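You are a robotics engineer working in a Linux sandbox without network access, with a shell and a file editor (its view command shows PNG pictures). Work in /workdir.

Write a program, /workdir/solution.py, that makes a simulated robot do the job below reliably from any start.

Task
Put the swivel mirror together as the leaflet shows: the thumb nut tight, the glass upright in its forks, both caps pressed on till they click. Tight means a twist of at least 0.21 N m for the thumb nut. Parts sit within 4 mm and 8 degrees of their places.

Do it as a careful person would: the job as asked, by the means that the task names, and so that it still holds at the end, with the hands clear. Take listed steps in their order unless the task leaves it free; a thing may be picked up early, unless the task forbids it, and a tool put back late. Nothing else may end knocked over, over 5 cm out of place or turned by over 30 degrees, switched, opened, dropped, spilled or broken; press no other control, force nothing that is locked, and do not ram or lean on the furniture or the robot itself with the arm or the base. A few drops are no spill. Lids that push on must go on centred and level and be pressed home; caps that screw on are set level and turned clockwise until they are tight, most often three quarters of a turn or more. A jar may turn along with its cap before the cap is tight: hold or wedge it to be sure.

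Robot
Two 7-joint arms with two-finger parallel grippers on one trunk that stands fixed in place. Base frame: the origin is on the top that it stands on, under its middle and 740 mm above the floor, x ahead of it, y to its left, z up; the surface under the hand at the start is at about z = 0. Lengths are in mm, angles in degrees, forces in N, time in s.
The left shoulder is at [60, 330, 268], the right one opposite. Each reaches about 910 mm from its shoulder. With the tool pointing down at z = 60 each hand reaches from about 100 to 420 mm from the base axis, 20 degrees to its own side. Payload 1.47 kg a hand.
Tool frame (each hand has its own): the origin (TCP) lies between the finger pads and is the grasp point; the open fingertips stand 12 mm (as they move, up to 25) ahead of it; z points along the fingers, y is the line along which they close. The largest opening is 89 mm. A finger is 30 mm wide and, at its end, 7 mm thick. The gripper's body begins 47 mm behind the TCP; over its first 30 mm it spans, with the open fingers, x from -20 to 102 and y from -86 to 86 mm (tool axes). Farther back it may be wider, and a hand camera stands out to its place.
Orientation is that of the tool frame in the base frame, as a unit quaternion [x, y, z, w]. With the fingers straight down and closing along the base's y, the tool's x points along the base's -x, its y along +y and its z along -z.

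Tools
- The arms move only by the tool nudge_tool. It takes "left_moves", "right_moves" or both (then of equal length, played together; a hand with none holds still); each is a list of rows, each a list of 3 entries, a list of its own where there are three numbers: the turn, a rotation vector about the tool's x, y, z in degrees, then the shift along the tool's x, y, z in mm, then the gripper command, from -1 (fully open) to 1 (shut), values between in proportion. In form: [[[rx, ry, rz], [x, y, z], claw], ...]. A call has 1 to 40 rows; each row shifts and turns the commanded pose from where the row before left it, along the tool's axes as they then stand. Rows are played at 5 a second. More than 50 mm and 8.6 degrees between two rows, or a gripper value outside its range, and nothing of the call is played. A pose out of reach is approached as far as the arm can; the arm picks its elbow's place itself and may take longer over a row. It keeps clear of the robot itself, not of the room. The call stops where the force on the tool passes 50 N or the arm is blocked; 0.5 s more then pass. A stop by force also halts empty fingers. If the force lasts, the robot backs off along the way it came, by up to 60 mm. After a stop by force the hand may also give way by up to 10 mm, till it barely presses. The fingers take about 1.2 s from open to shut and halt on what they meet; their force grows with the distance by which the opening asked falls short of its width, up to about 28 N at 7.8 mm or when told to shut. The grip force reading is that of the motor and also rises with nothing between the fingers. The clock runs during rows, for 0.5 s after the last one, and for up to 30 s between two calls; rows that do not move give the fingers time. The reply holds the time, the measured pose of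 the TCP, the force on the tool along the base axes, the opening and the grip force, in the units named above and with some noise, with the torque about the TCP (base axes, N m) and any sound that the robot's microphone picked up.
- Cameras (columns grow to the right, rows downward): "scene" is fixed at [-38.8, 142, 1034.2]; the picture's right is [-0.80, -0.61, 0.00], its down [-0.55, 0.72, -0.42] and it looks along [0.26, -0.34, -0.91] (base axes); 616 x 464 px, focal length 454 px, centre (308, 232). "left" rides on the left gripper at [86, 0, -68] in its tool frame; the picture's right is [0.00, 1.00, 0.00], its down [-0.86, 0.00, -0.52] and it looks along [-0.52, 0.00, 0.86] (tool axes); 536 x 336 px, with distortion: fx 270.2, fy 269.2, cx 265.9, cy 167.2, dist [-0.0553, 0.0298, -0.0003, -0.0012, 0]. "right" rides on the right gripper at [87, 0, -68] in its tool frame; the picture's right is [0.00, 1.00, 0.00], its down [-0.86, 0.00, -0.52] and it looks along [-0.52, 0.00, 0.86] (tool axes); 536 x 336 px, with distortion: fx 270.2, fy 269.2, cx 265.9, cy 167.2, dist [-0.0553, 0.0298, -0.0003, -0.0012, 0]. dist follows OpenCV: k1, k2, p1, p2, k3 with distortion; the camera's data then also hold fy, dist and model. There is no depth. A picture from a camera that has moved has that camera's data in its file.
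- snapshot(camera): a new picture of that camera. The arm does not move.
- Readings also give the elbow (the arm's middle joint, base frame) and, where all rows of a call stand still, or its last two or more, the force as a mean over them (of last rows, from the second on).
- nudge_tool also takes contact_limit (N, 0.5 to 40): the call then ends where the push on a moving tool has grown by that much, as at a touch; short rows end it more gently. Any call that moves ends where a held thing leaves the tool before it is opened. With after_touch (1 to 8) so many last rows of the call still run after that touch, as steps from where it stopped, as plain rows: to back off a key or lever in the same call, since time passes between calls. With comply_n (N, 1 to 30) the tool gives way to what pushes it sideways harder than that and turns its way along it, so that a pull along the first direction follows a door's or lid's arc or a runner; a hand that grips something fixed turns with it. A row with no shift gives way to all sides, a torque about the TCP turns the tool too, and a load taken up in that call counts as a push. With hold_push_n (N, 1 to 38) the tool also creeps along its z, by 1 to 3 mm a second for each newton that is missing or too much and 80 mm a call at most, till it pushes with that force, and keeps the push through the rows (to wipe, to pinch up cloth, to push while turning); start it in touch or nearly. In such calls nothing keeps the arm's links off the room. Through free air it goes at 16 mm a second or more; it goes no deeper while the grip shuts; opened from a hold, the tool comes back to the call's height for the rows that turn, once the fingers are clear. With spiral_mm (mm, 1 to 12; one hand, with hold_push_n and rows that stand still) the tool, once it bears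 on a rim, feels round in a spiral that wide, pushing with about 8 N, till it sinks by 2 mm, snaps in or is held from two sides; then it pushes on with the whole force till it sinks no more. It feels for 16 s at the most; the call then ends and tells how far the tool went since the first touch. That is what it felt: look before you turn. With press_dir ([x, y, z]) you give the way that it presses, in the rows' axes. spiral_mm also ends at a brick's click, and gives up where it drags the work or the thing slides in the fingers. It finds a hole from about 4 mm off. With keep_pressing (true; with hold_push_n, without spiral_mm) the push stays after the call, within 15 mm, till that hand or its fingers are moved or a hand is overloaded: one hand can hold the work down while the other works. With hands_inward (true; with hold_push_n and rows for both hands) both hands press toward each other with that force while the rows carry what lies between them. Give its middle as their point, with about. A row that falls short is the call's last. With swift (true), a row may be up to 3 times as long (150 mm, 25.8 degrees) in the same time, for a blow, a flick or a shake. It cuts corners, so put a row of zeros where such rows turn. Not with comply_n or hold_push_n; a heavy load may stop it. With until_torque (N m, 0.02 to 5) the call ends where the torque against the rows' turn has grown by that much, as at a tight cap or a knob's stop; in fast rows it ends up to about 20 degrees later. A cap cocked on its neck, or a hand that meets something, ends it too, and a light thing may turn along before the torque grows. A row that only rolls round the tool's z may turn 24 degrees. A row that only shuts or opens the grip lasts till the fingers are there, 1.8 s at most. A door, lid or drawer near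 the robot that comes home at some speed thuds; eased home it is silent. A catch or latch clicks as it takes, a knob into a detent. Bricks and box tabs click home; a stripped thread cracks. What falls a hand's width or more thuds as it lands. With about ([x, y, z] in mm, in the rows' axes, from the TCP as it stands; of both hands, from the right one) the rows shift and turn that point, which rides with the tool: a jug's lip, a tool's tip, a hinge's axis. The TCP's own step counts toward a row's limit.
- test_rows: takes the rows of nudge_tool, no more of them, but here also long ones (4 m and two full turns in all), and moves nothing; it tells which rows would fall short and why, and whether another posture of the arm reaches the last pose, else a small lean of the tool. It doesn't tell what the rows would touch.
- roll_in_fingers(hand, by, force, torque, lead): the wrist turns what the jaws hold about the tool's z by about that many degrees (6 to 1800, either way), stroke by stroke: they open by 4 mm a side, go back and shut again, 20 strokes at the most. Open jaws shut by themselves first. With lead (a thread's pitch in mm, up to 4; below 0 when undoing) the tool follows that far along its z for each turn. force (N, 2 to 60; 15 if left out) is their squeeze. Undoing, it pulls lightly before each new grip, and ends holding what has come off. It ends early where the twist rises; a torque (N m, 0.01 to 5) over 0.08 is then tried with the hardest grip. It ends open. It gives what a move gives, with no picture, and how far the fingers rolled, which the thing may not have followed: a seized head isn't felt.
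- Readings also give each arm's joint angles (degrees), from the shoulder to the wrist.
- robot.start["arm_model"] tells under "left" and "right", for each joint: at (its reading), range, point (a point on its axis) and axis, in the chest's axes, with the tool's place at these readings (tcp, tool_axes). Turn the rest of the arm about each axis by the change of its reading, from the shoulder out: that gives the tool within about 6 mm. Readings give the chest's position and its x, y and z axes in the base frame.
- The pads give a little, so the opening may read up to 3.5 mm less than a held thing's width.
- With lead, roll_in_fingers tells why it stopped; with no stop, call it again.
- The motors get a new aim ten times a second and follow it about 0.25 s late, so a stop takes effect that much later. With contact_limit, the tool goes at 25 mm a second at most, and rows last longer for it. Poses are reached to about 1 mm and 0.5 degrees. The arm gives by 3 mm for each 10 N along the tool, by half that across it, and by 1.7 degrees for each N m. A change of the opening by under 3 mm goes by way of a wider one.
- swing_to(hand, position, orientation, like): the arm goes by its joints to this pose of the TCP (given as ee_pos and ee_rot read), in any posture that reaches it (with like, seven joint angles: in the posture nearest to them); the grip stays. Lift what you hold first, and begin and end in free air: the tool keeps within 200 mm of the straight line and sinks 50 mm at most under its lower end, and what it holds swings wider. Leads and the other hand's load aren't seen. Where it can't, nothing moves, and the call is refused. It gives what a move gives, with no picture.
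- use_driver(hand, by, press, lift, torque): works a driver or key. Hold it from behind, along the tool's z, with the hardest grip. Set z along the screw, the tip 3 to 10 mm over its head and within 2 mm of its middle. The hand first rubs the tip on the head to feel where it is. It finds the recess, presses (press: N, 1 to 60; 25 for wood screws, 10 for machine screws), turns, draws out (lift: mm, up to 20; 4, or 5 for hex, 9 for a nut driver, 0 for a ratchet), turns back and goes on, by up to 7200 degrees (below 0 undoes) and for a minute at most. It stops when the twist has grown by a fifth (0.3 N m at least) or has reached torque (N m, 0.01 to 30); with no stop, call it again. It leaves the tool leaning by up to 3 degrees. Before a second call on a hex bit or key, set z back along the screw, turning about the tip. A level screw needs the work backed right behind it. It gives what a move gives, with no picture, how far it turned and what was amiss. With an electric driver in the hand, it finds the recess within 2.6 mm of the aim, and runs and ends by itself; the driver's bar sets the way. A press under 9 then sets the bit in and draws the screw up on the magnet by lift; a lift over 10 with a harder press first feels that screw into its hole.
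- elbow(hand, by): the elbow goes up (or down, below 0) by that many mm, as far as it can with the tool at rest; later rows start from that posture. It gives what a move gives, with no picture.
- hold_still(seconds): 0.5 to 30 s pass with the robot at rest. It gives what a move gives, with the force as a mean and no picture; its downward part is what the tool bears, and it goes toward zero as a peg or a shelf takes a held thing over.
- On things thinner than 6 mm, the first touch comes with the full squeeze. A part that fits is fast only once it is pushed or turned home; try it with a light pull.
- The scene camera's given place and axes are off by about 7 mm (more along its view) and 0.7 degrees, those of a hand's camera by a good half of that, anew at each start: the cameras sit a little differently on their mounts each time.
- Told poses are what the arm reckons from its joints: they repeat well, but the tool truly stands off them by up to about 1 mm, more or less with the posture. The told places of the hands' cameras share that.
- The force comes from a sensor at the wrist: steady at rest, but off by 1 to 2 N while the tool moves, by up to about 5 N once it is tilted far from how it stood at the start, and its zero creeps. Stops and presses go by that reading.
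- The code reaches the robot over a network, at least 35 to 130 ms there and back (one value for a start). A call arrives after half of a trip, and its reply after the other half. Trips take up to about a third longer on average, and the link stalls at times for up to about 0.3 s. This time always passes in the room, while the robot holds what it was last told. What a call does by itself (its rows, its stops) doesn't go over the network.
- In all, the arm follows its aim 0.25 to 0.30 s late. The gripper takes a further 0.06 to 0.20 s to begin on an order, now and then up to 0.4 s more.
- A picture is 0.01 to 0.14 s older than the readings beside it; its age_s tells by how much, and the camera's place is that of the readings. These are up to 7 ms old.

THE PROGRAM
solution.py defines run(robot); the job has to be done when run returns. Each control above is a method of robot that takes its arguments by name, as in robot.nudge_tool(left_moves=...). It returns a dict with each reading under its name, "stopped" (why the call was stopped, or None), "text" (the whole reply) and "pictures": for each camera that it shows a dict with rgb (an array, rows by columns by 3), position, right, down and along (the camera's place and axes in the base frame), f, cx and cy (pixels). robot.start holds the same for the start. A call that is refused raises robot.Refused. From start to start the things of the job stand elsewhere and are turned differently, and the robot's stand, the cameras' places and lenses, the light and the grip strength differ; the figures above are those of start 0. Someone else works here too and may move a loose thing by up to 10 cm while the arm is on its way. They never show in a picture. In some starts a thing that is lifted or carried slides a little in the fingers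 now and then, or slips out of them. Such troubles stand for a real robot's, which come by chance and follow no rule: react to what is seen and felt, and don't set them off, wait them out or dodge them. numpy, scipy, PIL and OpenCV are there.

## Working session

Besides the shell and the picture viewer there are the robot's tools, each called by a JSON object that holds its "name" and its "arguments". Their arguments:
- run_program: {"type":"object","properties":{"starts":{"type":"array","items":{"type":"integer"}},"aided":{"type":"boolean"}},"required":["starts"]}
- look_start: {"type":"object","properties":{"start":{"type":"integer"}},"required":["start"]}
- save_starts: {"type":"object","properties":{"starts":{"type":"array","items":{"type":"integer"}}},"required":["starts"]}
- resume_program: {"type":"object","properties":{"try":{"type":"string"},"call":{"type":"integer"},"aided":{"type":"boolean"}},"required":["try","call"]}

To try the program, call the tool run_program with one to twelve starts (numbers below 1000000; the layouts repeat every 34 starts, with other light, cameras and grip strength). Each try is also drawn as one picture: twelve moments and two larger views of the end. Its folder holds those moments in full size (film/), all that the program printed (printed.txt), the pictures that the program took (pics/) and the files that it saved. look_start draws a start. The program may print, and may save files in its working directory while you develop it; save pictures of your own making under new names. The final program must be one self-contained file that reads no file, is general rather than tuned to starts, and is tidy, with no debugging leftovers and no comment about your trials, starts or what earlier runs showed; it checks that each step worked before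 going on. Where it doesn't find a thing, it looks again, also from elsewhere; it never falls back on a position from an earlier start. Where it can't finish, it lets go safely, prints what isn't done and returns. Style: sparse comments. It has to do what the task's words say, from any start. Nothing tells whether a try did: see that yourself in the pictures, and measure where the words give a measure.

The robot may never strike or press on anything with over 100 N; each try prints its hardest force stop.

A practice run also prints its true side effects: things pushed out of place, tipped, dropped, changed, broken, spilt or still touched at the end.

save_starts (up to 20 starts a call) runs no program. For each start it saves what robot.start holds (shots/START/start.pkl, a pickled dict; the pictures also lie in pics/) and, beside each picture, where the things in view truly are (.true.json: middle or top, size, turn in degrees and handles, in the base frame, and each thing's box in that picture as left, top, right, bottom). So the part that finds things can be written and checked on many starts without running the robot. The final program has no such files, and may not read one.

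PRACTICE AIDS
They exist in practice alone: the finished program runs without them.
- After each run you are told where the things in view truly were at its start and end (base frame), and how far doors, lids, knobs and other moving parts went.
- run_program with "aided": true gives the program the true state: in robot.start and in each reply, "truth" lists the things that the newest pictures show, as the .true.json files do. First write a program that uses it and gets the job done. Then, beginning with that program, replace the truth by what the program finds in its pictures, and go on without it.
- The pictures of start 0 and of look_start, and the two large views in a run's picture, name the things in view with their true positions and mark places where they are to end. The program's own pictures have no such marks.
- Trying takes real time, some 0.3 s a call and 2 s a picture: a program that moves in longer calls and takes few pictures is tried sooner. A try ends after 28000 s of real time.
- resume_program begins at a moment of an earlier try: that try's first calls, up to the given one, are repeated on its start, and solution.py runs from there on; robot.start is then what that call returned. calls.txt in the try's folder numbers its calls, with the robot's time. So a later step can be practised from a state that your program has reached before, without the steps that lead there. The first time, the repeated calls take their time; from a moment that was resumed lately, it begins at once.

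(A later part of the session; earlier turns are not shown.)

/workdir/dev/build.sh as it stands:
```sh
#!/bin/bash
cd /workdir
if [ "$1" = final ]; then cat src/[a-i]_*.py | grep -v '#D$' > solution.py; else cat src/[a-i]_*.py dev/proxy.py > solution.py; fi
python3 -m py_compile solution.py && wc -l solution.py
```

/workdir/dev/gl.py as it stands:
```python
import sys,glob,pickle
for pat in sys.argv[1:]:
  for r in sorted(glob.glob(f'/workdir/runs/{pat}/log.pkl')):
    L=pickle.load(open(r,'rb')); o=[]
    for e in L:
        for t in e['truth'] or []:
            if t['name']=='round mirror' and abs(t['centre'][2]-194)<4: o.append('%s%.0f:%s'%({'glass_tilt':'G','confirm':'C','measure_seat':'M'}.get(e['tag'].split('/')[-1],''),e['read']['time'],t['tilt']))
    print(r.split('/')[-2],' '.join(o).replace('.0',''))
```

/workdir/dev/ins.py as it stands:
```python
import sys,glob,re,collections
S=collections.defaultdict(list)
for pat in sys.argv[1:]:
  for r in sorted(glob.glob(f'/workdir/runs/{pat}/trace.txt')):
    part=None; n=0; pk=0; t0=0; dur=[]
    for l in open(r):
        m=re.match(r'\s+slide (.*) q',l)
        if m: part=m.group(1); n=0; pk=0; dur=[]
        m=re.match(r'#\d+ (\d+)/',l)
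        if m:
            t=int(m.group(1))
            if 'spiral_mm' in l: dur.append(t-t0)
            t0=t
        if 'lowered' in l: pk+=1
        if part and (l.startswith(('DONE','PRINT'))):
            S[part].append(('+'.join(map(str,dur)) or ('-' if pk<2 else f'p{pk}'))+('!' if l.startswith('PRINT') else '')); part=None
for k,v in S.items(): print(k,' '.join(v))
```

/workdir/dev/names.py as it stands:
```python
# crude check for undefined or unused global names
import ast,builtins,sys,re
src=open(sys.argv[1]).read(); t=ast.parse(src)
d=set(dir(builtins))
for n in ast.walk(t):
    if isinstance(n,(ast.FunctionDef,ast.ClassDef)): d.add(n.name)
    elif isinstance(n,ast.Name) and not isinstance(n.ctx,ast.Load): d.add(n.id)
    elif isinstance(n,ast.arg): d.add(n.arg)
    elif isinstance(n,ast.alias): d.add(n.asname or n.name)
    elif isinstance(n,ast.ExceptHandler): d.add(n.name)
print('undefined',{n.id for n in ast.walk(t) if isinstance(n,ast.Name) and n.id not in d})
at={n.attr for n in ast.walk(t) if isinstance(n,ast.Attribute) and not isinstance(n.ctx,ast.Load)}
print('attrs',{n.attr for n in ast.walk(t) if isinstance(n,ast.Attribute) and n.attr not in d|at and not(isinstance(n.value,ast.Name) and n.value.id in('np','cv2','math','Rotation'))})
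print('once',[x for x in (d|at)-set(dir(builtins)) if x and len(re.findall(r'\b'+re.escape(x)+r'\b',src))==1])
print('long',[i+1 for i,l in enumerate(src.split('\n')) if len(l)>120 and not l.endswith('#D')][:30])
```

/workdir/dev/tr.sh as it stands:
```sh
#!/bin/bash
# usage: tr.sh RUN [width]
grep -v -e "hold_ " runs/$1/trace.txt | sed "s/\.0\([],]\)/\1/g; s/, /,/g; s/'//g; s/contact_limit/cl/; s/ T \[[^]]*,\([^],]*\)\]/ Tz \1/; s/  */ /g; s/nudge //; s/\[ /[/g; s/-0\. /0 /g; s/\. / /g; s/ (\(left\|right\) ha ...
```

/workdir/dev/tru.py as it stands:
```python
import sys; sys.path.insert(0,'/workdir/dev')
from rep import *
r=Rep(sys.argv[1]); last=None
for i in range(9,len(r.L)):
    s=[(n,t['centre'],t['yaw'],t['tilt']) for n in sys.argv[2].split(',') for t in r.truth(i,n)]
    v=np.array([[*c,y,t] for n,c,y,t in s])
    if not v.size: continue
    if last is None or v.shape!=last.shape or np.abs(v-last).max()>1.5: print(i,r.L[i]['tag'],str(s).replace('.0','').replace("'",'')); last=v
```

{"name": "resume_program", "arguments": {"try": "025_start171", "call": 206, "aided": true}}

```text
start 171: the program ran to its end; ended at 956 s after 214 calls; force stops 0; side effects: none; picture: runs/026_start171/film.png
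truly, at the start (base frame, mm): mirror foot middle [470.0, -102.0, 62.0], turned 56.0 degrees; trinket dish middle [255.0, -143.0, 9.0], turned 87.0 degrees; stem sleeve middle [145.0, -207.0, 30.0], turned 164.0 degrees; cross bar middle [293.0, 34.0, 8.0], turned 67.0 degrees; fork post middle [657.0, 30.0, 61.0], turned -31.0 degrees; fork post middle [712.0, -3.0, 61.0], turned -31.0 degrees; round mirror middle [612.0, 135.0, 64.0], turned 9.0 degrees; thumb nut middle [103.0, 43.0, 8.0], turned -14.0 degrees; post cap middle [870.0, -37.0, 11.0], turned 178.0 degrees; post cap middle [591.0, -170.0, 11.0], turned -58.0 degrees; leaflet middle [425.0, 320.0, 133.0], turned -5.0 degrees; mirror holder middle [613.0, 135.0, 15.0], turned 9.0 degrees; post holder middle [685.0, 13.0, 9.0], turned -31.0 degrees
truly, at the end (base frame, mm): mirror foot middle [469.0, -101.0, 62.0], turned 55.0 degrees; trinket dish middle [469.0, -101.0, 27.0], turned 111.0 degrees; stem sleeve middle [468.0, -101.0, 66.0], turned -10.0 degrees; cross bar middle [469.0, -100.0, 104.0], turned 18.0 degrees; fork post middle [657.0, 30.0, 61.0], turned -31.0 degrees; fork post middle [712.0, -3.0, 61.0], turned -31.0 degrees; round mirror middle [612.0, 135.0, 64.0], turned 9.0 degrees; thumb nut middle [469.0, -101.0, 119.0], turned 29.0 degrees; post cap middle [870.0, -37.0, 11.0], turned 178.0 degrees; post cap middle [591.0, -170.0, 11.0], turned -58.0 degrees; leaflet middle [425.0, 320.0, 133.0], turned -5.0 degrees; post holder middle [685.0, 13.0, 9.0], turned -31.0 degrees; mirror holder middle [613.0, 135.0, 15.0], turned 9.0 degrees
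the thumb nut slipped out of the right hand
The mirror is put together.
```

```bash
cd /workdir && dev/tr.sh 026_start171 170 | grep -e PLAN -e PRINT -e "found ag" -e DONE -e "fit cross" -e seated | cut -c1-170; dev/tr.sh 026_start171 170 | grep -B14 "slipped"
```

```text
found again thumb nut [502.37 -123.51 35.11] 0.62/90 0.62/90 0.62/90 0.62/90 0.61/0 0.60/0
found again thumb nut [500.29 -117.12 30.06] 0.80/0 0.78/0 0.73/2 0.71/180 0.68/90 0.68/90
found again thumb nut [500.09 -116.55 30.74] 0.79/0 0.78/0 0.73/1 0.65/90 0.65/90 0.63/90
found again thumb nut [499.98 -116.43 30.37] 0.85/0 0.85/0 0.69/2 0.62/180 0.62/180 0.60/178
 fit cross bar q 0.17 at [470.49 -102.93 95.75] 20.44 moved [0 0 0.] [0 0 0.63]
 fit cross bar q 0.60 at [470.49 -102.93 95.75] -8.76 moved [0 0 -0.] [0 0 0.43]
 fit cross bar q 0.58 at [470.49 -102.93 95.75] -8.96 moved [0 0 -0.] [0 0 8.23]
 fit cross bar q 0.60 at [470.49 -102.93 95.75] -8.68 moved [0 0 -0.] [0 0 -7.48]
PLAN cross bar right 4.40 tilt -0.00 seat [420 -340 0.] lean 0.00 0.00
PLAN thumb nut right 18.58 tilt 30.00 seat [720 -160 0.] lean 0.00 0.00
PRINT the thumb nut slipped out of the right hand
found again thumb nut [707.38 -157.76 9.61] 0.92/0 0.92/0 0.81/180 0.78/180 0.66/90 0.64/90
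found again thumb nut [707.32 -157.43 9.05] 0.91/0 0.91/0 0.89/2 0.86/1 0.78/180 0.77/180
found again thumb nut [707.27 -157.46 9.09] 0.92/0 0.92/0 0.88/1 0.88/1 0.70/180 0.69/180
PLAN cross bar right 5.33 tilt 0.00 seat [469.58 -102.73 96.05] lean 0.00 0.00
 seated [0.9 0.41 0.02]
 fit cross bar q 0.94 at [470.41 -101.8 95.72] 20.03 moved [0.07 0.06 -0.3 ] [-0.07 0.15 -0.01]
PLAN thumb nut right 3.67 tilt -0.00 seat [470.34 -101.86 120.02] lean 0.00 0.00
DONE fit the thumb nut
 fit cross bar q 0.45 at [470.07 -102.46 94.92] 19.87 moved [0 0 0.] [0 0 0.01]
 fit cross bar q 0.45 at [470.07 -102.46 94.92] 19.88 moved [0 0 0.] [0 0 2.02]
 fit cross bar q 0.27 at [470.07 -102.46 94.92] 11.57 moved [0 0 0.] [0 0 1.7]
 fit cross bar q 0.28 at [470.07 -102.46 94.92] 23.96 moved [0 0 0.] [0 0 -1.91]
DONE tighten the thumb nut
PRINT The mirror is put together.
#69 707/1044 swing r travel/follow/swing dq 2 q [2,-4,-2,120,0,64,-74] [510,-330.2,240.2] F [0.6,0.6,0.1] Tz -0.01 op 35.20 
#70 710/1046 swing r travel/follow/swing dq 2 q [10,30,10,97,14,78,-146] [499.1,-115.3,112] F [0.9,0.6,0.1] Tz 0.06 op 35.20 
#72 SNAP 19 right take/pick/reach_for/look
 track thumb nut 0.94 0.94 0.94 at [501.09 -117.38 21.01] -51.21 moved [1.11 -0.95 0.14] -0.00 bare 0.00
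#73 713/1049 r pick/reach_for/line {cl: 5} [500.2,-117.8,77.2] F [0.9,0.5,-0.1] Tz 0.06 op 35.20 
#75 SNAP 20 right take/pick/reach_for/look
 track thumb nut 0.94 0.95 0.95 at [501.06 -117.33 21.11] -51.21 moved [-0.03 0.05 0.1 ] -0.00 bare 0.00
#76 716/1052 r pick/reach_for/line {cl: 5} [500.7,-117.1,52.3] F [0.8,0.6,-0.1] Tz 0.06 op 35.20 
#77 717/1054 r grip/open_to/stay [500.8,-117.1,52.5] F [1,0.8,0.2] Tz 0.07 op 29.10 
#79 SNAP 21 right take/pick/note_grip/look
#80 720/1059 r back_out/rise/line [499.6,-117.2,112.5] F [0.9,0.6,-0.5] Tz 0.05 op 29.10 
#81 722/1060 swing r travel/follow/swing dq 1 q [7,24,12,90,14,91,-142] [499.4,-116.8,211.6] F [1.2,0.9,-0.9] Tz 0.08 op 27.60 
#82 724/1063 swing r follow/swing/swing dq 1 q [10,26,7,96,7,55,-72] [625.3,-139.4,156] F [0.7,0.3,-0.9] Tz 0.01 op 27.60 
#83 726/1065 swing r follow/swing/swing dq 0 q [14,28,0,103,0,20,-1] [720.8,-160.4,164.2] F [0.6,0.5,0.2] Tz -0.03 op 0.00 heard: thud
PRINT the thumb nut slipped out of the right hand
```

```bash
cd /workdir && dev/build.sh && python3 dev/names.py solution.py
```

```text
2153 solution.py
undefined set()
attrs {'astype', 'transpose', 'write', 'argmax', 'join', 'reduce', 'append', 'items', 'format_exc', 'fromkeys', 'as_rotvec', 'snapshot', 'mean', 'search', 'tolist', 'insert', 'add', 'as_matrix', 'setter', 'argmin', 'dump', 'time', 'split', 'as_quat', 'extract_stack', 'startswith', 'flush', 'T', 'get', 'eigh', 'pop', 'reshape'}
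once ['_sys', '__getattr__']
long [2118, 2126, 2132, 2136, 2137, 2138, 2139, 2142, 2150, 2153]
```

{"name": "run_program", "arguments": {"starts": [191,192,193,194,195,196,197,198,199,200,201,202], "aided": true}}

```text
start 191: the program ran to its end; ended at 653 s after 386 calls; force stops 0; side effects: none; picture: runs/027_start191/film.png
truly, at the start (base frame, mm): mirror foot middle [216.0, 188.0, 62.0], turned 34.0 degrees; trinket dish middle [321.0, 351.0, 9.0], turned -92.0 degrees; stem sleeve middle [226.0, 380.0, 30.0], turned 6.0 degrees; cross bar middle [402.0, 592.0, 8.0], turned -76.0 degrees; fork post middle [264.0, 56.0, 61.0], turned -94.0 degrees; fork post middle [259.0, -8.0, 61.0], turned -94.0 degrees; round mirror middle [388.0, 77.0, 64.0], turned -106.0 degrees; thumb nut middle [480.0, 491.0, 8.0], turned 178.0 degrees; post cap middle [427.0, -71.0, 11.0], turned -95.0 degrees; post cap middle [335.0, -261.0, 11.0], turned -150.0 degrees; mirror holder middle [388.0, 77.0, 15.0], turned -106.0 degrees; leaflet middle [646.0, 149.0, 133.0], turned -70.0 degrees; post holder middle [262.0, 24.0, 9.0], turned -94.0 degrees
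truly, at the end (base frame, mm): mirror foot middle [215.0, 189.0, 62.0], turned 33.0 degrees; trinket dish middle [216.0, 189.0, 27.0], turned -160.0 degrees; stem sleeve middle [215.0, 190.0, 66.0], turned -70.0 degrees; cross bar middle [216.0, 189.0, 104.0], turned 60.0 degrees; fork post middle [253.0, 253.0, 154.0], turned -120.0 degrees; fork post middle [178.0, 125.0, 154.0], turned -121.0 degrees; round mirror middle [216.0, 189.0, 194.0], turned -120.0 degrees; thumb nut middle [215.0, 189.0, 119.0], turned -100.0 degrees; post cap middle [178.0, 125.0, 214.0], turned 108.0 degrees; post cap middle [253.0, 253.0, 214.0], turned -26.0 degrees; post holder middle [262.0, 24.0, 9.0], turned -94.0 degrees; mirror holder middle [388.0, 77.0, 15.0], turned -106.0 degrees
The mirror is put together.

start 192: the program ran to its end; ended at 741 s after 461 calls; force stops 0; side effects: none; picture: runs/027_start192/film.png
truly, at the start (base frame, mm): mirror foot middle [177.0, -183.0, 62.0], turned -155.0 degrees; trinket dish middle [288.0, 137.0, 9.0], turned -5.0 degrees; stem sleeve middle [321.0, 262.0, 30.0], turned 21.0 degrees; cross bar middle [329.0, 16.0, 8.0], turned -11.0 degrees; fork post middle [326.0, -276.0, 61.0], turned -53.0 degrees; fork post middle [364.0, -327.0, 61.0], turned -53.0 degrees; round mirror middle [336.0, -474.0, 64.0], turned -89.0 degrees; thumb nut middle [354.0, -188.0, 8.0], turned 168.0 degrees; post cap middle [509.0, -416.0, 11.0], turned 67.0 degrees; mirror holder middle [336.0, -475.0, 15.0], turned -89.0 degrees; leaflet middle [616.0, -93.0, 133.0], turned -75.0 degrees; post holder middle [345.0, -302.0, 9.0], turned -53.0 degrees
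truly, at the end (base frame, mm): mirror foot middle [176.0, -185.0, 62.0], turned -158.0 degrees; trinket dish middle [176.0, -186.0, 27.0], turned -114.0 degrees; stem sleeve middle [176.0, -186.0, 66.0], turned 118.0 degrees; cross bar middle [176.0, -186.0, 104.0], turned -24.0 degrees; fork post middle [108.0, -156.0, 154.0], turned -24.0 degrees; fork post middle [244.0, -215.0, 154.0], turned -24.0 degrees; round mirror middle [176.0, -185.0, 194.0], turned -24.0 degrees; thumb nut middle [176.0, -185.0, 119.0], turned -33.0 degrees; post cap middle [244.0, -215.0, 214.0], turned -22.0 degrees; post cap middle [108.0, -156.0, 214.0], turned -120.0 degrees; post holder middle [344.0, -302.0, 9.0], turned -53.0 degrees
The mirror is put together.

start 193: the program ran to its end; ended at 643 s after 374 calls; force stops 0; side effects: none; picture: runs/027_start193/film.png
truly, at the start (base frame, mm): mirror foot middle [407.0, -80.0, 62.0], turned -173.0 degrees; trinket dish middle [181.0, 17.0, 9.0], turned -86.0 degrees; stem sleeve middle [153.0, -81.0, 30.0], turned 98.0 degrees; cross bar middle [387.0, -234.0, 8.0], turned -176.0 degrees; fork post middle [216.0, -214.0, 61.0], turned -119.0 degrees; fork post middle [185.0, -270.0, 61.0], turned -119.0 degrees; round mirror middle [399.0, -389.0, 64.0], turned -95.0 degrees; thumb nut middle [400.0, 196.0, 8.0], turned 155.0 degrees; post cap middle [506.0, -310.0, 11.0], turned 129.0 degrees; post cap middle [342.0, -599.0, 11.0], turned -24.0 degrees; mirror holder middle [399.0, -389.0, 15.0], turned -95.0 degrees; leaflet middle [669.0, -29.0, 133.0], turned -85.0 degrees; post holder middle [200.0, -242.0, 9.0], turned -119.0 degrees; clipboard middle [630.0, -630.0, 9.0], turned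 -96.0 degrees
truly, at the end (base frame, mm): mirror foot middle [405.0, -80.0, 62.0], turned -176.0 degrees; trinket dish middle [406.0, -80.0, 27.0], turned 141.0 degrees; stem sleeve middle [406.0, -80.0, 66.0], turned 49.0 degrees; cross bar middle [406.0, -80.0, 104.0], turned -163.0 degrees; fork post middle [335.0, -101.0, 154.0], turned 17.0 degrees; fork post middle [477.0, -58.0, 154.0], turned 17.0 degrees; round mirror middle [405.0, -80.0, 194.0], turned 17.0 degrees; thumb nut middle [405.0, -80.0, 119.0], turned -121.0 degrees; post cap middle [335.0, -101.0, 214.0], turned -36.0 degrees; post cap middle [477.0, -58.0, 214.0], turned 30.0 degrees; leaflet middle [669.0, -29.0, 133.0], turned -85.0 degrees; post holder middle [200.0, -242.0, 9.0], turned -119.0 degrees
the thumb nut is not where it was
The mirror is put together.

start 194: the program ran to its end; ended at 677 s after 404 calls; force stops 0; side effects: none; picture: runs/027_start194/film.png
truly, at the start (base frame, mm): mirror foot middle [394.0, -233.0, 62.0], turned 103.0 degrees; trinket dish middle [181.0, -261.0, 9.0], turned 79.0 degrees; stem sleeve middle [270.0, 166.0, 30.0], turned -82.0 degrees; cross bar middle [440.0, 98.0, 8.0], turned -73.0 degrees; fork post middle [274.0, -377.0, 61.0], turned -79.0 degrees; fork post middle [285.0, -440.0, 61.0], turned -79.0 degrees; round mirror middle [379.0, -442.0, 64.0], turned -104.0 degrees; thumb nut middle [207.0, -106.0, 8.0], turned -17.0 degrees; post cap middle [328.0, -569.0, 11.0], turned -81.0 degrees; post cap middle [278.0, -286.0, 11.0], turned 66.0 degrees; leaflet middle [637.0, -172.0, 133.0], turned -89.0 degrees; mirror holder middle [379.0, -443.0, 15.0], turned -104.0 degrees; post holder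 middle [279.0, -409.0, 9.0], turned -79.0 degrees
truly, at the end (base frame, mm): mirror foot middle [392.0, -234.0, 62.0], turned 101.0 degrees; trinket dish middle [392.0, -234.0, 27.0], turned -51.0 degrees; stem sleeve middle [392.0, -234.0, 66.0], turned -131.0 degrees; cross bar middle [392.0, -234.0, 104.0], turned -42.0 degrees; fork post middle [337.0, -184.0, 154.0], turned -43.0 degrees; fork post middle [447.0, -283.0, 154.0], turned -43.0 degrees; round mirror middle [392.0, -233.0, 194.0], turned -42.0 degrees; thumb nut middle [392.0, -234.0, 119.0], turned 47.0 degrees; post cap middle [447.0, -283.0, 214.0], turned -87.0 degrees; post cap middle [337.0, -184.0, 214.0], turned -84.0 degrees; mirror holder middle [378.0, -443.0, 15.0], turned -104.0 degrees; post holder middle [279.0, -408.0, 9.0], turned -79.0 degrees; leaflet middle [637.0, -172.0, 133.0], turned -89.0 degrees
the sleeve slipped out of the left hand
the cross bar is not where it was
The mirror is put together.

start 195: the program ran to its end; ended at 734 s after 451 calls; force stops 0; side effects: none; picture: runs/027_start195/film.png
truly, at the start (base frame, mm): mirror foot middle [576.0, -27.0, 62.0], turned 145.0 degrees; trinket dish middle [353.0, -204.0, 9.0], turned -81.0 degrees; stem sleeve middle [421.0, -52.0, 30.0], turned -140.0 degrees; cross bar middle [291.0, 67.0, 8.0], turned -157.0 degrees; fork post middle [622.0, -168.0, 61.0], turned -16.0 degrees; fork post middle [683.0, -185.0, 61.0], turned -16.0 degrees; round mirror middle [772.0, 55.0, 64.0], turned -24.0 degrees; thumb nut middle [138.0, -7.0, 8.0], turned -32.0 degrees; post cap middle [653.0, 105.0, 11.0], turned 135.0 degrees; post cap middle [884.0, -51.0, 11.0], turned -77.0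 degrees; leaflet middle [487.0, 305.0, 133.0], turned -3.0 degrees; post holder middle [653.0, -177.0, 9.0], turned -16.0 degrees; mirror holder middle [773.0, 55.0, 15.0], turned -24.0 degrees
truly, at the end (base frame, mm): mirror foot middle [580.0, -33.0, 62.0], turned 129.0 degrees; trinket dish middle [581.0, -33.0, 27.0], turned -67.0 degrees; stem sleeve middle [580.0, -33.0, 66.0], turned -142.0 degrees; cross bar middle [581.0, -33.0, 104.0], turned 143.0 degrees; fork post middle [522.0, 12.0, 154.0], turned -37.0 degrees; fork post middle [640.0, -77.0, 154.0], turned -37.0 degrees; round mirror middle [581.0, -33.0, 194.0], turned -37.0 degrees; thumb nut middle [580.0, -33.0, 119.0], turned 117.0 degrees; post cap middle [522.0, 12.0, 214.0], turned -63.0 degrees; post cap middle [640.0, -77.0, 214.0], turned -161.0 degrees; post holder middle [653.0, -177.0, 9.0], turned -16.0 degrees; mirror holder middle [773.0, 55.0, 15.0], turned -24.0 degrees; leaflet middle [487.0, 305.0, 133.0], turned -3.0 degrees
the glass doesn't show in its forks
the cap can't be brought to its place
The mirror is put together.

start 196: the program ran to its end; ended at 679 s after 412 calls; force stops 0; side effects: none; picture: runs/027_start196/film.png
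truly, at the start (base frame, mm): mirror foot middle [242.0, -211.0, 62.0], turned 25.0 degrees; trinket dish middle [285.0, -27.0, 9.0], turned -60.0 degrees; stem sleeve middle [420.0, -167.0, 30.0], turned -135.0 degrees; cross bar middle [131.0, 168.0, 8.0], turned -67.0 degrees; fork post middle [241.0, -348.0, 61.0], turned -77.0 degrees; fork post middle [256.0, -410.0, 61.0], turned -77.0 degrees; round mirror middle [394.0, -379.0, 64.0], turned -106.0 degrees; thumb nut middle [376.0, 130.0, 8.0], turned 92.0 degrees; post cap middle [346.0, -564.0, 11.0], turned 63.0 degrees; post cap middle [192.0, -513.0, 11.0], turned -6.0 degrees; leaflet middle [622.0, -120.0, 133.0], turned -79.0 degrees
truly, at the end (base frame, mm): mirror foot middle [242.0, -211.0, 62.0], turned 24.0 degrees; trinket dish middle [243.0, -211.0, 27.0], turned -78.0 degrees; stem sleeve middle [243.0, -212.0, 66.0], turned -160.0 degrees; cross bar middle [243.0, -211.0, 104.0], turned -41.0 degrees; fork post middle [187.0, -163.0, 154.0], turned 139.0 degrees; fork post middle [300.0, -259.0, 154.0], turned 139.0 degrees; round mirror middle [244.0, -212.0, 194.0], turned 140.0 degrees; thumb nut middle [242.0, -211.0, 119.0], turned -163.0 degrees; post cap middle [187.0, -163.0, 214.0], turned -113.0 degrees; post cap middle [300.0, -260.0, 214.0], turned -114.0 degrees; post holder middle [248.0, -379.0, 9.0], turned -77.0 degrees; mirror holder middle [393.0, -379.0, 15.0], turned -105.0 degrees
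The mirror is put together.

start 197: the program ran to its end; ended at 682 s after 400 calls; force stops 0; side effects: none; picture: runs/027_start197/film.png
truly, at the start (base frame, mm): mirror foot middle [322.0, 90.0, 62.0], turned 32.0 degrees; trinket dish middle [813.0, -20.0, 9.0], turned -5.0 degrees; stem sleeve middle [500.0, 60.0, 30.0], turned -142.0 degrees; cross bar middle [580.0, 126.0, 8.0], turned 4.0 degrees; fork post middle [171.0, 65.0, 61.0], turned -141.0 degrees; fork post middle [121.0, 25.0, 61.0], turned -141.0 degrees; round mirror middle [118.0, -84.0, 64.0], turned 168.0 degrees; thumb nut middle [706.0, 13.0, 8.0], turned -117.0 degrees; post cap middle [94.0, 152.0, 11.0], turned 76.0 degrees; post cap middle [312.0, -109.0, 11.0], turned -44.0 degrees; leaflet middle [414.0, -342.0, 133.0], turned 179.0 degrees; mirror holder middle [117.0, -84.0, 15.0], turned 168.0 degrees; post holder middle [146.0, 45.0, 9.0], turned -141.0 degrees
truly, at the end (base frame, mm): mirror foot middle [322.0, 89.0, 62.0], turned 31.0 degrees; trinket dish middle [323.0, 89.0, 27.0], turned 156.0 degrees; stem sleeve middle [323.0, 88.0, 66.0], turned -144.0 degrees; cross bar middle [323.0, 89.0, 104.0], turned -42.0 degrees; fork post middle [378.0, 40.0, 154.0], turned -42.0 degrees; fork post middle [268.0, 138.0, 154.0], turned 138.0 degrees; round mirror middle [324.0, 88.0, 194.0], turned 138.0 degrees; thumb nut middle [322.0, 89.0, 119.0], turned -13.0 degrees; post cap middle [378.0, 40.0, 214.0], turned -103.0 degrees; post cap middle [268.0, 138.0, 214.0], turned 146.0 degrees; leaflet middle [414.0, -342.0, 133.0], turned 179.0 degrees; post holder middle [146.0, 45.0, 9.0], turned -142.0 degrees; mirror holder middle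 [117.0, -83.0, 15.0], turned 168.0 degrees
the dish went down beside its place
the thumb nut slipped out of the left hand
The mirror is put together.

start 198: the program ran to its end; ended at 625 s after 403 calls; force stops 0; side effects: none; picture: runs/027_start198/film.png
truly, at the start (base frame, mm): mirror foot middle [406.0, -195.0, 62.0], turned -33.0 degrees; trinket dish middle [200.0, -368.0, 9.0], turned -171.0 degrees; cross bar middle [332.0, -26.0, 8.0], turned 138.0 degrees; fork post middle [311.0, -447.0, 61.0], turned -83.0 degrees; fork post middle [318.0, -510.0, 61.0], turned -83.0 degrees; round mirror middle [418.0, -386.0, 64.0], turned -98.0 degrees; thumb nut middle [472.0, 186.0, 8.0], turned -131.0 degrees; post cap middle [147.0, -489.0, 11.0], turned -90.0 degrees; post cap middle [165.0, -593.0, 11.0], turned -147.0 degrees; leaflet middle [683.0, -242.0, 133.0], turned -81.0 degrees; mirror holder middle [418.0, -387.0, 15.0], turned -98.0 degrees
truly, at the end (base frame, mm): mirror foot middle [401.0, -200.0, 62.0], turned -35.0 degrees; trinket dish middle [401.0, -200.0, 27.0], turned -11.0 degrees; stem sleeve middle [402.0, -201.0, 66.0], turned 57.0 degrees; cross bar middle [402.0, -200.0, 104.0], turned -162.0 degrees; fork post middle [472.0, -177.0, 154.0], turned 18.0 degrees; fork post middle [332.0, -223.0, 154.0], turned 18.0 degrees; round mirror middle [402.0, -200.0, 194.0], turned 18.0 degrees; thumb nut middle [401.0, -200.0, 119.0], turned -12.0 degrees; post cap middle [472.0, -177.0, 214.0], turned -157.0 degrees; post cap middle [332.0, -223.0, 214.0], turned 124.0 degrees; leaflet middle [683.0, -242.0, 133.0], turned -81.0 degrees; mirror holder middle [418.0, -387.0, 15.0], turned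 -98.0 degrees
The mirror is put together.

start 199: the program ran to its end; ended at 737 s after 432 calls; force stops 0; side effects: none; picture: runs/027_start199/film.png
truly, at the start (base frame, mm): mirror foot middle [385.0, -256.0, 62.0], turned 166.0 degrees; trinket dish middle [177.0, -267.0, 9.0], turned 94.0 degrees; stem sleeve middle [445.0, -142.0, 30.0], turned 22.0 degrees; cross bar middle [354.0, 63.0, 8.0], turned 151.0 degrees; fork post middle [237.0, -446.0, 61.0], turned -90.0 degrees; fork post middle [236.0, -510.0, 61.0], turned -90.0 degrees; round mirror middle [337.0, -523.0, 64.0], turned -110.0 degrees; post cap middle [405.0, -386.0, 11.0], turned 7.0 degrees; post cap middle [55.0, -473.0, 11.0], turned 98.0 degrees; leaflet middle [617.0, -247.0, 133.0], turned -82.0 degrees; post holder middle [237.0, -478.0, 9.0], turned -90.0 degrees
truly, at the end (base frame, mm): mirror foot middle [386.0, -255.0, 62.0], turned 160.0 degrees; trinket dish middle [386.0, -255.0, 27.0], turned 83.0 degrees; stem sleeve middle [386.0, -255.0, 66.0], turned 6.0 degrees; cross bar middle [386.0, -255.0, 104.0], turned -167.0 degrees; fork post middle [314.0, -272.0, 154.0], turned -167.0 degrees; fork post middle [458.0, -238.0, 154.0], turned 14.0 degrees; round mirror middle [386.0, -255.0, 194.0], turned 13.0 degrees; thumb nut middle [386.0, -255.0, 119.0], turned 81.0 degrees; post cap middle [314.0, -272.0, 214.0], turned -138.0 degrees; post cap middle [458.0, -238.0, 214.0], turned 71.0 degrees; leaflet middle [617.0, -247.0, 133.0], turned -82.0 degrees; mirror holder middle [336.0, -523.0, 15.0], turned -110.0 degrees; post holder middle [236.0, -478.0, 9.0], turned -91.0 degrees
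the thumb nut slipped out of the left hand
The mirror is put together.

start 200: the program ran to its end; ended at 675 s after 420 calls; force stops 0; side effects: none; picture: runs/027_start200/film.png
truly, at the start (base frame, mm): mirror foot middle [511.0, -26.0, 62.0], turned -32.0 degrees; trinket dish middle [174.0, -215.0, 9.0], turned 63.0 degrees; stem sleeve middle [304.0, 10.0, 30.0], turned 67.0 degrees; cross bar middle [333.0, 94.0, 8.0], turned 177.0 degrees; fork post middle [659.0, -140.0, 61.0], turned 17.0 degrees; fork post middle [720.0, -121.0, 61.0], turned 17.0 degrees; round mirror middle [717.0, 31.0, 64.0], turned 10.0 degrees; thumb nut middle [304.0, -83.0, 8.0], turned 66.0 degrees; post cap middle [524.0, 93.0, 11.0], turned 100.0 degrees; post cap middle [847.0, -87.0, 11.0], turned -18.0 degrees; post holder middle [689.0, -130.0, 9.0], turned 17.0 degrees; leaflet middle [653.0, 293.0, 133.0], turned 16.0 degrees; mirror holder middle [717.0, 31.0, 15.0], turned 10.0 degrees
truly, at the end (base frame, mm): mirror foot middle [509.0, -26.0, 62.0], turned -33.0 degrees; trinket dish middle [509.0, -26.0, 27.0], turned -60.0 degrees; stem sleeve middle [509.0, -26.0, 66.0], turned 46.0 degrees; cross bar middle [509.0, -27.0, 104.0], turned 159.0 degrees; fork post middle [440.0, 1.0, 154.0], turned -21.0 degrees; fork post middle [578.0, -54.0, 154.0], turned -21.0 degrees; round mirror middle [508.0, -26.0, 194.0], turned -22.0 degrees; thumb nut middle [509.0, -26.0, 119.0], turned -167.0 degrees; post cap middle [578.0, -54.0, 214.0], turned 106.0 degrees; post cap middle [440.0, 1.0, 214.0], turned 123.0 degrees; mirror holder middle [717.0, 31.0, 15.0], turned 10.0 degrees; post holder middle [689.0, -131.0, 9.0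], turned 17.0 degrees; leaflet middle [653.0, 293.0, 133.0], turned 16.0 degrees
The mirror is put together.

start 201: the program ran to its end; ended at 828 s after 511 calls; force stops 0; side effects: none; picture: runs/027_start201/film.png
truly, at the start (base frame, mm): mirror foot middle [442.0, -199.0, 62.0], turned 121.0 degrees; stem sleeve middle [287.0, -232.0, 30.0], turned 83.0 degrees; cross bar middle [378.0, 125.0, 8.0], turned -82.0 degrees; fork post middle [210.0, -365.0, 61.0], turned -88.0 degrees; fork post middle [212.0, -429.0, 61.0], turned -88.0 degrees; round mirror middle [355.0, -452.0, 64.0], turned -116.0 degrees; thumb nut middle [272.0, 195.0, 8.0], turned 12.0 degrees; post cap middle [226.0, -253.0, 11.0], turned -34.0 degrees; post cap middle [285.0, -581.0, 11.0], turned 162.0 degrees; leaflet middle [672.0, -174.0, 133.0], turned -89.0 degrees
truly, at the end (base frame, mm): mirror foot middle [442.0, -200.0, 62.0], turned 119.0 degrees; trinket dish middle [443.0, -201.0, 27.0], turned 48.0 degrees; stem sleeve middle [442.0, -201.0, 66.0], turned 83.0 degrees; cross bar middle [443.0, -201.0, 104.0], turned 177.0 degrees; fork post middle [369.0, -198.0, 154.0], turned -4.0 degrees; fork post middle [517.0, -204.0, 154.0], turned 178.0 degrees; round mirror middle [444.0, -201.0, 194.0], turned 178.0 degrees; thumb nut middle [442.0, -200.0, 119.0], turned 6.0 degrees; post cap middle [369.0, -198.0, 214.0], turned -144.0 degrees; post cap middle [517.0, -204.0, 214.0], turned -139.0 degrees; leaflet middle [672.0, -174.0, 133.0], turned -89.0 degrees; mirror holder middle [354.0, -452.0, 15.0], turned -115.0 degrees
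the foot is not where it was
the dish slipped out of the left hand
the cross bar slipped out of the right hand
the cap slipped out of the right hand
The mirror is put together.

start 202: the program ran to its end; ended at 620 s after 372 calls; force stops 0; side effects: none; picture: runs/027_start202/film.png
truly, at the start (base frame, mm): mirror foot middle [416.0, -200.0, 62.0], turned 172.0 degrees; trinket dish middle [375.0, 107.0, 9.0], turned 0.0 degrees; stem sleeve middle [260.0, -6.0, 30.0], turned 112.0 degrees; cross bar middle [365.0, 254.0, 8.0], turned 178.0 degrees; fork post middle [189.0, -264.0, 61.0], turned -69.0 degrees; fork post middle [212.0, -324.0, 61.0], turned -69.0 degrees; round mirror middle [356.0, -380.0, 64.0], turned -99.0 degrees; post cap middle [305.0, -517.0, 11.0], turned 179.0 degrees; post cap middle [255.0, -562.0, 11.0], turned -73.0 degrees; leaflet middle [663.0, -119.0, 133.0], turned -83.0 degrees
truly, at the end (base frame, mm): mirror foot middle [417.0, -201.0, 62.0], turned 171.0 degrees; trinket dish middle [416.0, -200.0, 27.0], turned 97.0 degrees; stem sleeve middle [416.0, -200.0, 66.0], turned 69.0 degrees; cross bar middle [416.0, -200.0, 104.0], turned -141.0 degrees; fork post middle [474.0, -153.0, 154.0], turned 39.0 degrees; fork post middle [359.0, -246.0, 154.0], turned 39.0 degrees; round mirror middle [416.0, -201.0, 194.0], turned 39.0 degrees; thumb nut middle [417.0, -201.0, 119.0], turned -48.0 degrees; post cap middle [359.0, -246.0, 214.0], turned 70.0 degrees; post cap middle [474.0, -153.0, 214.0], turned 18.0 degrees; leaflet middle [663.0, -119.0, 133.0], turned -83.0 degrees; mirror holder middle [355.0, -381.0, 15.0], turned -99.0 degrees; post holder middle [200.0, -294.0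, 9.0], turned -69.0 degrees
The mirror is put together.
```

```bash
cd /workdir; OMP_NUM_THREADS=1 python3 dev/gl.py "027_*" | cut -c1-200; OMP_NUM_THREADS=1 python3 dev/ins.py "027_*"; dev/tr.sh 027_start197 200 | awk '/PLAN dish/{f=1} f{print} /DONE fit the dish/{exit}' | tail -62 | cut -c1-190
```

```text
027_start191 C484:2 G504:2 515:2 519:2 524:2 M533:2 536:2 C550:5 566:5 570:5 574:5 M582:5 587:5 C608:9 G625:9 G651:0
027_start192 C494:9 G507:9 G533:9 G560:10 G587:1 599:1 602:1 607:1 M614:1 618:1 C632:3 637:3 641:3 645:3 M655:3 659:3 C673:5 G685:5 G712:6 G740:0
027_start193 C535:1 G543:1 551:1 555:1 559:1 M569:1 572:1 C590:1 596:1 599:1 604:1 M612:1 615:1 C629:2 G641:2
027_start194 C553:1 G566:1 576:1 579:1 584:1 M594:1 597:1 C614:2 627:2 631:2 636:2 M645:2 648:2 C662:2 G675:2
027_start195 C496:9 505:9 G512:9 G524:9 G554:1 565:1 568:1 573:1 M582:1 587:1 C603:2 616:2 622:2 632:2 654:2 657:2 662:2 M672:2 688:2 691:2 696:2 M703:2 707:2 C721:3 G732:3
027_start196 C530:1 G550:1 559:1 563:1 567:1 M578:1 581:1 C596:1 603:1 606:1 611:1 M620:1 624:1 C638:9 G651:9 G677:2
027_start197 C566:0 G578:0 589:0 592:0 597:0 M605:0 608:0 C622:0 628:0 632:0 636:0 M645:0 649:0 C672:0 G680:0
027_start198 C496:1 G504:1 513:1 516:1 521:1 M529:1 532:1 C546:9 553:9 557:9 561:9 M570:9 574:9 C588:9 G597:9 G623:0
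027_start199 C562:5 G570:5 599:5 603:5 607:5 M616:5 629:5 632:5 636:5 M645:5 648:5 C663:9 668:9 672:9 676:9 M684:9 687:9 C700:9 G711:9 G736:0
027_start200 C513:2 G521:2 529:2 533:2 537:2 M544:2 547:2 C561:3 576:3 580:3 584:3 M592:3 604:3 607:3 612:3 M619:3 622:3 C636:8 G649:8 G674:2
027_start201 C662:1 G674:1 688:1 691:1 695:1 705:1 710:1 718:1 738:1 741:1 745:1 M754:1 758:1 C771:1 779:1 783:1 788:1 M799:1 804:1 C818:2 G826:2
027_start202 C490:1 G498:1 505:1 508:1 513:1 M521:1 524:1 C539:1 547:1 550:1 555:1 M562:1 565:1 C579:12 G591:12 G619:3
dish 12 - 10 10 11 10 13! - 9 9 12 -! -! - 9
sleeve - 11 11 11 - - - - - - 9 10
cross bar - - 4 - 7 - 7 6 - - - 5
thumb nut - - - - p5 p5 - p6 - - p5 -
post 4 19 5 4 - 5 10 9 5 - 4 5 6 - 19 - 19 19 - 4 3 6 - -
glass - - - - - - - - - - - -
cap - p2 - - - - - - - - - - - - - - - - - - - - - -
 track dish 1.00 1.00 1.00 at [813.35 -19.88 0.2 ] 119.31 moved [-0.65 -1.23 0.2 ] 0.00 bare 0.00
#32 60/106 r pick/reach_for/line {cl: 5} [809.2,-22.4,59.8] F [0.2,0.1,0.1] Tz 0 op 43.50 
#34 SNAP 10 right take/pick/reach_for/look
 track dish 1.00 1.00 1.00 at [813.27 -19.96 -0.02] 119.31 moved [-0.08 -0.07 -0.22] -0.00 bare 0.00
#35 63/111 r pick/reach_for/line {cl: 5} [809.3,-22.3,34.5] F [0.1,0.1,0] Tz -0.01 op 43.50 
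#36 64/113 r grip/open_to/stay [809.3,-22.4,34.4] F [0.3,0.1,0.6] Tz 0.01 op 23.70 
#38 SNAP 11 right take/pick/note_grip/look
#39 68/119 r back_out/rise/line [808.9,-22.3,94.3] F [0.4,-0.3,-0.1] Tz 0.04 op 22.40 
#40 69/121 swing r travel/follow/swing dq 0 q [17,48,7,71,2,20,-11] [809.1,-22.2,194.4] F [0.2,0,0.1] Tz 0 op 22.40 
#41 swing_to REFUSED it found no way there; nothing moved {hand: right,position: [319.96454347640866,85.60042923490795,188.36007972549794],like: [71.7485145278582,-7.141629299918534,-18.1230
#42 76/129 r follow/swing/trace [320.9,85.4,188] F [0.4,0.4,-0.4] Tz 0.01 op 22.40 
#44 SNAP 12 right fit/deliver/measure_seat/look
 slide dish q 0.86 0.93 [-7.14 0.04 4.28] 0.76
 seat seen 0.00
#45 80/139 swing r travel/follow/swing dq 3 q [45,-22,26,162,-21,-3,34] [196.5,84.8,198] F [0.4,0.4,-0.1] Tz 0.01 op 22.40 
#47 SNAP 13 right deliver/measure_seat/peer/look
 track foot 0.87 0.84 0.87 at [323.62 88.92 -0.27] -0.00 moved [1.29 -0.77 -0.27] -0.00 bare 0.03
#48 83/146 swing r travel/follow/swing dq 9 q [78,-7,-25,153,-19,-8,12] [321.4,85.5,187.8] F [0,-0.3,-0.2] Tz 0.01 op 22.40 
 goal [323.62 88.92 17.73]
#49 84/147 r slide_in/ease/line {cl: 6} [322.9,87.5,188] F [0.2,0,-0.1] Tz 0.02 op 22.40 
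#50 85/148 r slide_in/ease/line {cl: 6} [322.3,87.4,182.2] F [0.4,0.2,0] Tz 0.03 op 22.40 
#51 85/149 r slide_in/ease/line {cl: 6} [322.4,87.4,177.8] F [0.1,0,-0.4] Tz 0.01 op 22.40 
#52 86/151 r slide_in/ease/line {cl: 6} [322.4,87.4,174.4] F [0.1,-0.1,-0.2] Tz 0.02 op 22.40 
#53 90/157 r lower/rise/line {cl: 4.0} [321.6,87.3,157.3] F [0.2,-0.2,-0.1] Tz 0.04 op 22.40 STOP row 17: touch
 lowered [-1.02 -0.11 97.23]
#54 103/178 r slide_in/push/stay {hold_push_n: 4,press_dir: ..,spiral_mm: 2.5} [321.2,86.9,81.3] F [0.3,0.1,-0.1] Tz 0.02 op 22.40 the right tool went since the first touch: [-0.7,-0.5,-64.8
#55 104/181 r lower/rise/line {cl: 4.0} [321,86.9,70.5] F [0.2,0.2,0.2] Tz 0.01 op 22.40 
#56 108/185 r lower/rise/line {cl: 4.0} [321,86.6,52.6] F [0.5,0.3,0.7] Tz 0.04 op 22.40 STOP row 16: touch
 lowered [-1.82 -0.89 -7.48]
 seated [-1.82 -0.89 -7.48]
PRINT the dish went down beside its place
#57 111/190 r back_out/rise/line [320.9,85.4,187.4] F [0.3,0.1,-0.2] Tz 0.03 op 22.40 
 make way left 44 [-15 -34 0 107 0 107 -0.] 191.47 True 253.15
#58 115/196 swing l make_way/follow/swing dq 1 q [-14,-34,0,107,0,107,0] [310.5,397.3,470.3] F [-0.3,0.1,-0.5] Tz 0 op 88.80 
#59 swing_to REFUSED it found no way there; nothing moved {hand: right,position: [176.64589091131663,104.59061730570625,239.9607477743427],like: [74.9823996610186,-4.120570244028383,-0.01271
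#60 118/203 r follow/swing/trace [175.7,103.9,239.4] F [0.4,0.2,-0.4] Tz -0.01 op 22.40 
#61 121/208 swing r travel/follow/swing dq 2 q [33,30,14,86,22,94,-137] [325.1,89.2,195.8] F [0.2,0.2,-0.5] Tz 0.01 op 22.40 
#63 SNAP 14 right fit/deliver/measure_seat/look
 slide dish q 0.90 1.00 [4.56 -0.04 -3.99] 1.55
 seat seen 0.00
#64 124/215 swing r travel/follow/swing dq 4 q [23,26,11,89,17,100,-148] [387.7,-18.2,206.1] F [0.4,0,-0.2] Tz -0.02 op 22.00 
#66 SNAP 15 right deliver/measure_seat/peer/look
 track foot 0.80 0.75 0.80 at [322.21 89.57 -0.48] -0.00 moved [-1.41 0.65 -0.21] 0.00 bare 0.00
#67 128/220 swing r travel/follow/swing dq 2 q [31,30,17,86,21,93,-136] [325.8,88.4,195.6] F [0.4,-0.1,-0.5] Tz -0.02 op 22.00 
 goal [322.21 89.57 17.52]
#68 130/223 r slide_in/ease/line {cl: 6} [323.8,89.7,182.3] F [0.2,0,-0.5] Tz -0.01 op 22.00 
#69 130/224 r slide_in/ease/line {cl: 6} [323.3,89.5,174.9] F [0.3,0.3,-0.2] Tz 0.02 op 22.00 
#70 131/225 r slide_in/ease/line {cl: 6} [323.6,89.7,172.3] F [0.6,0.2,-0.1] Tz 0.01 op 22.00 
#71 132/227 r slide_in/ease/line {cl: 6} [324.4,90,167.9] F [0.3,0.1,-0.1] Tz -0.01 op 22.00 
#72 137/234 r lower/rise/line {cl: 4.0} [324.4,89.3,143.8] F [-2,0.1,0.6] Tz 0.01 op 22.00 
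#73 140/241 r lower/rise/line {cl: 4.0} [324.4,89.4,64.8] F [-2.9,0.1,1.2] Tz -0.02 op 22.00 
#74 143/244 r lower/rise/line {cl: 4.0} [324.6,89.8,54.9] F [-3,0.9,0.7] Tz 0.05 op 22.00 STOP row 10: touch
 lowered [0.82 0.25 0.99]
 seated [0.82 0.25 0.99]
#75 144/246 r slide_in/resists/line {cl: 3} [324.6,89.9,54.9] F [-2.9,-1,1.3] Tz 0.03 op 22.00 STOP row 3: touch
#76 145/247 r slide_in/resists/line [324.6,89.8,54.9] F [-3,0.4,0.7] Tz 0 op 22.00 
#77 146/249 r back_out/open_to/stay [326.3,89.5,55] F [0.4,0.1,0.2] Tz 0 op 36.40 
#78 150/251 r back_out/rise/line [325.8,89.7,195.5] F [0.8,0.2,0.1] Tz 0.01 op 36.40 
#80 SNAP 16 right fit/deliver/confirm/look
 track foot 0.82 0.81 0.82 at [323.35 89.84 -0.14] -0.00 moved [1.14 0.27 0.34] -0.00 bare 0.00
 fit dish q 1.00 at [323.36 89.8 18.24] -0.00 moved [0.02 -0.04 0.38] [0.04 -0.2 0 ]
DONE fit the dish
```

```bash
cd /workdir && OMP_NUM_THREADS=1 python3 dev/tru.py 027_start195 "foot" | cut -c1-150;  dev/tr.sh 027_start195 200 | awk '/DONE fit the glass/{f=1} f{print} /PLAN cap/{if(f)exit}' | cut -c1-170 | head -60
```

```text
9 #34 pick/reach_for [(foot, [576, -27, 62], 145, 0)]
32 #226 persist/tighten [(foot, [580, -33, 62], 129, 0)]
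DONE fit the glass
#314 506/866 swing l travel/follow/swing dq 2 q [33,16,2,90,0,59,-2] [570.6,-24.4,295.6] F [0.4,0,0.1] Tz 0 op 26.20 
#315 508/868 l straighten/open_to/stay [570.6,-24.4,295.6] F [0.5,0.2,-0.1] Tz -0.01 op 70.30 
#318 SNAP 51 left persist/straighten/glass_tilt/look
 track foot 0.62 0.59 0.62 at [581.26 -32.01 -0.52] -3.04 moved [1.03 -0.13 0.01] -0.01 bare 0.00
 fit glass q 0.35 at [569.97 -47.16 136.09] 143.09 moved [-2.4 -3.19 1.12] [-3.17 2.38 0 ]
 fit glass q 0.38 at [568.73 -48.54 136.93] 143.09 moved [-1.24 -1.39 0.84] [-1.83 1.37 0 ]
PRINT the glass doesnt show in its forks
#319 518/887 swing l travel/follow/swing dq 2 q [33,16,2,90,0,59,-2] [570.6,-24.4,295.6] F [0.6,0.2,0.1] Tz -0.01 op 70.30 
#320 519/887 l straighten/open_to/stay [570.5,-24.4,295.6] F [0.4,0.2,0.2] Tz -0.01 op 70.30 
#323 SNAP 52 left persist/straighten/glass_tilt/look
 track foot 0.67 0.65 0.67 at [581.37 -32 -0.48] -3.07 moved [0.11 0.01 0.04] -0.03 bare 0.00
 fit glass q 0.65 at [587.01 -24.35 134.17] 143.06 moved [0.21 0.28 0.06] [0.27 -0.2 0 ]
 fit glass q 0.75 at [586.38 -24.8 134.23] 143.06 moved [-0.63 -0.45 0.06] [-0.32 0.24 0 ]
 glass tilt -9.00
#324 531/904 l persist/straighten/line {cl: 4} [571.6,-25,239.4] F [0.7,-0.1,-0.1] Tz 0.01 op 70.30 
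#325 533/905 l straighten/open_to/stay [571.6,-25,239.6] F [0.3,0,-0.1] Tz 0.01 op 62.30 
#326 534/907 l straighten/open_to/stay [571.5,-24.8,240.2] F [0.4,0.1,0.2] Tz 0.01 op 54.20 
#327 535/908 l straighten/open_to/stay [571.5,-24.8,240.1] F [0.6,0.1,0.1] Tz 0.01 op 46.50 
#328 536/909 l straighten/open_to/stay [571.5,-24.8,240] F [0.5,0.1,0] Tz 0 op 38.50 
#329 537/911 l straighten/open_to/stay [571.5,-24.8,240] F [0.5,0.2,0.2] Tz 0 op 30.40 
#330 538/913 l straighten/open_to/stay [571.5,-24.8,239.9] F [0.6,0.3,0.2] Tz 0 op 22.40 
#331 540/916 l straighten/open_to/stay [571.5,-24.8,239.9] F [0.5,0.4,0] Tz -0.02 op 14.00 
#332 541/919 l persist/straighten/line [572.3,-23.7,239.8] F [0.8,0.3,0.2] Tz 0 op 14.00 
#333 542/921 l persist/straighten/line [573.4,-22.2,240] F [1,-0.1,0.2] Tz -0.03 op 14.00 
#334 542/923 l persist/straighten/line [572,-23.5,240] F [0.9,0.3,0.2] Tz -0.03 op 14.00 
#335 543/925 l persist/straighten/line [571.8,-24.9,239.6] F [0.9,-0.2,-0.1] Tz -0.01 op 14.00 
#336 545/926 l straighten/open_to/stay [571.8,-24.7,240.8] F [0.7,0.3,-0.1] Tz 0 op 17.10 
#338 548/930 l back_out/open_to/stay [571.8,-24.7,240.5] F [0.5,0.7,0.1] Tz -0.03 op 70.00 
#339 550/931 l back_out/rise/line [571.6,-24.3,295.1] F [0.7,0.2,-0.1] Tz -0.01 op 70.00 
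#342 SNAP 53 left persist/straighten/glass_tilt/look
 track foot 0.75 0.65 0.75 at [581.26 -32.16 -0.51] -3.10 moved [-0.11 -0.16 -0.03] -0.04 bare 0.00
 fit glass q 0.89 at [579.83 -33.51 133.48] 143.02 moved [-0.16 -0.21 0.01] [-0.21 0.15 0 ]
 fit glass q 0.94 at [580.09 -33.9 133.47] 143.02 moved [0.26 -0.39 -0.01] [-0.06 0.04 0 ]
 glass tilt 1.33
DONE set the glass upright
PLAN cap left 4.42 tilt 0.00 seat [522.14 12.35 202.49] lean 0.00 0.00
```

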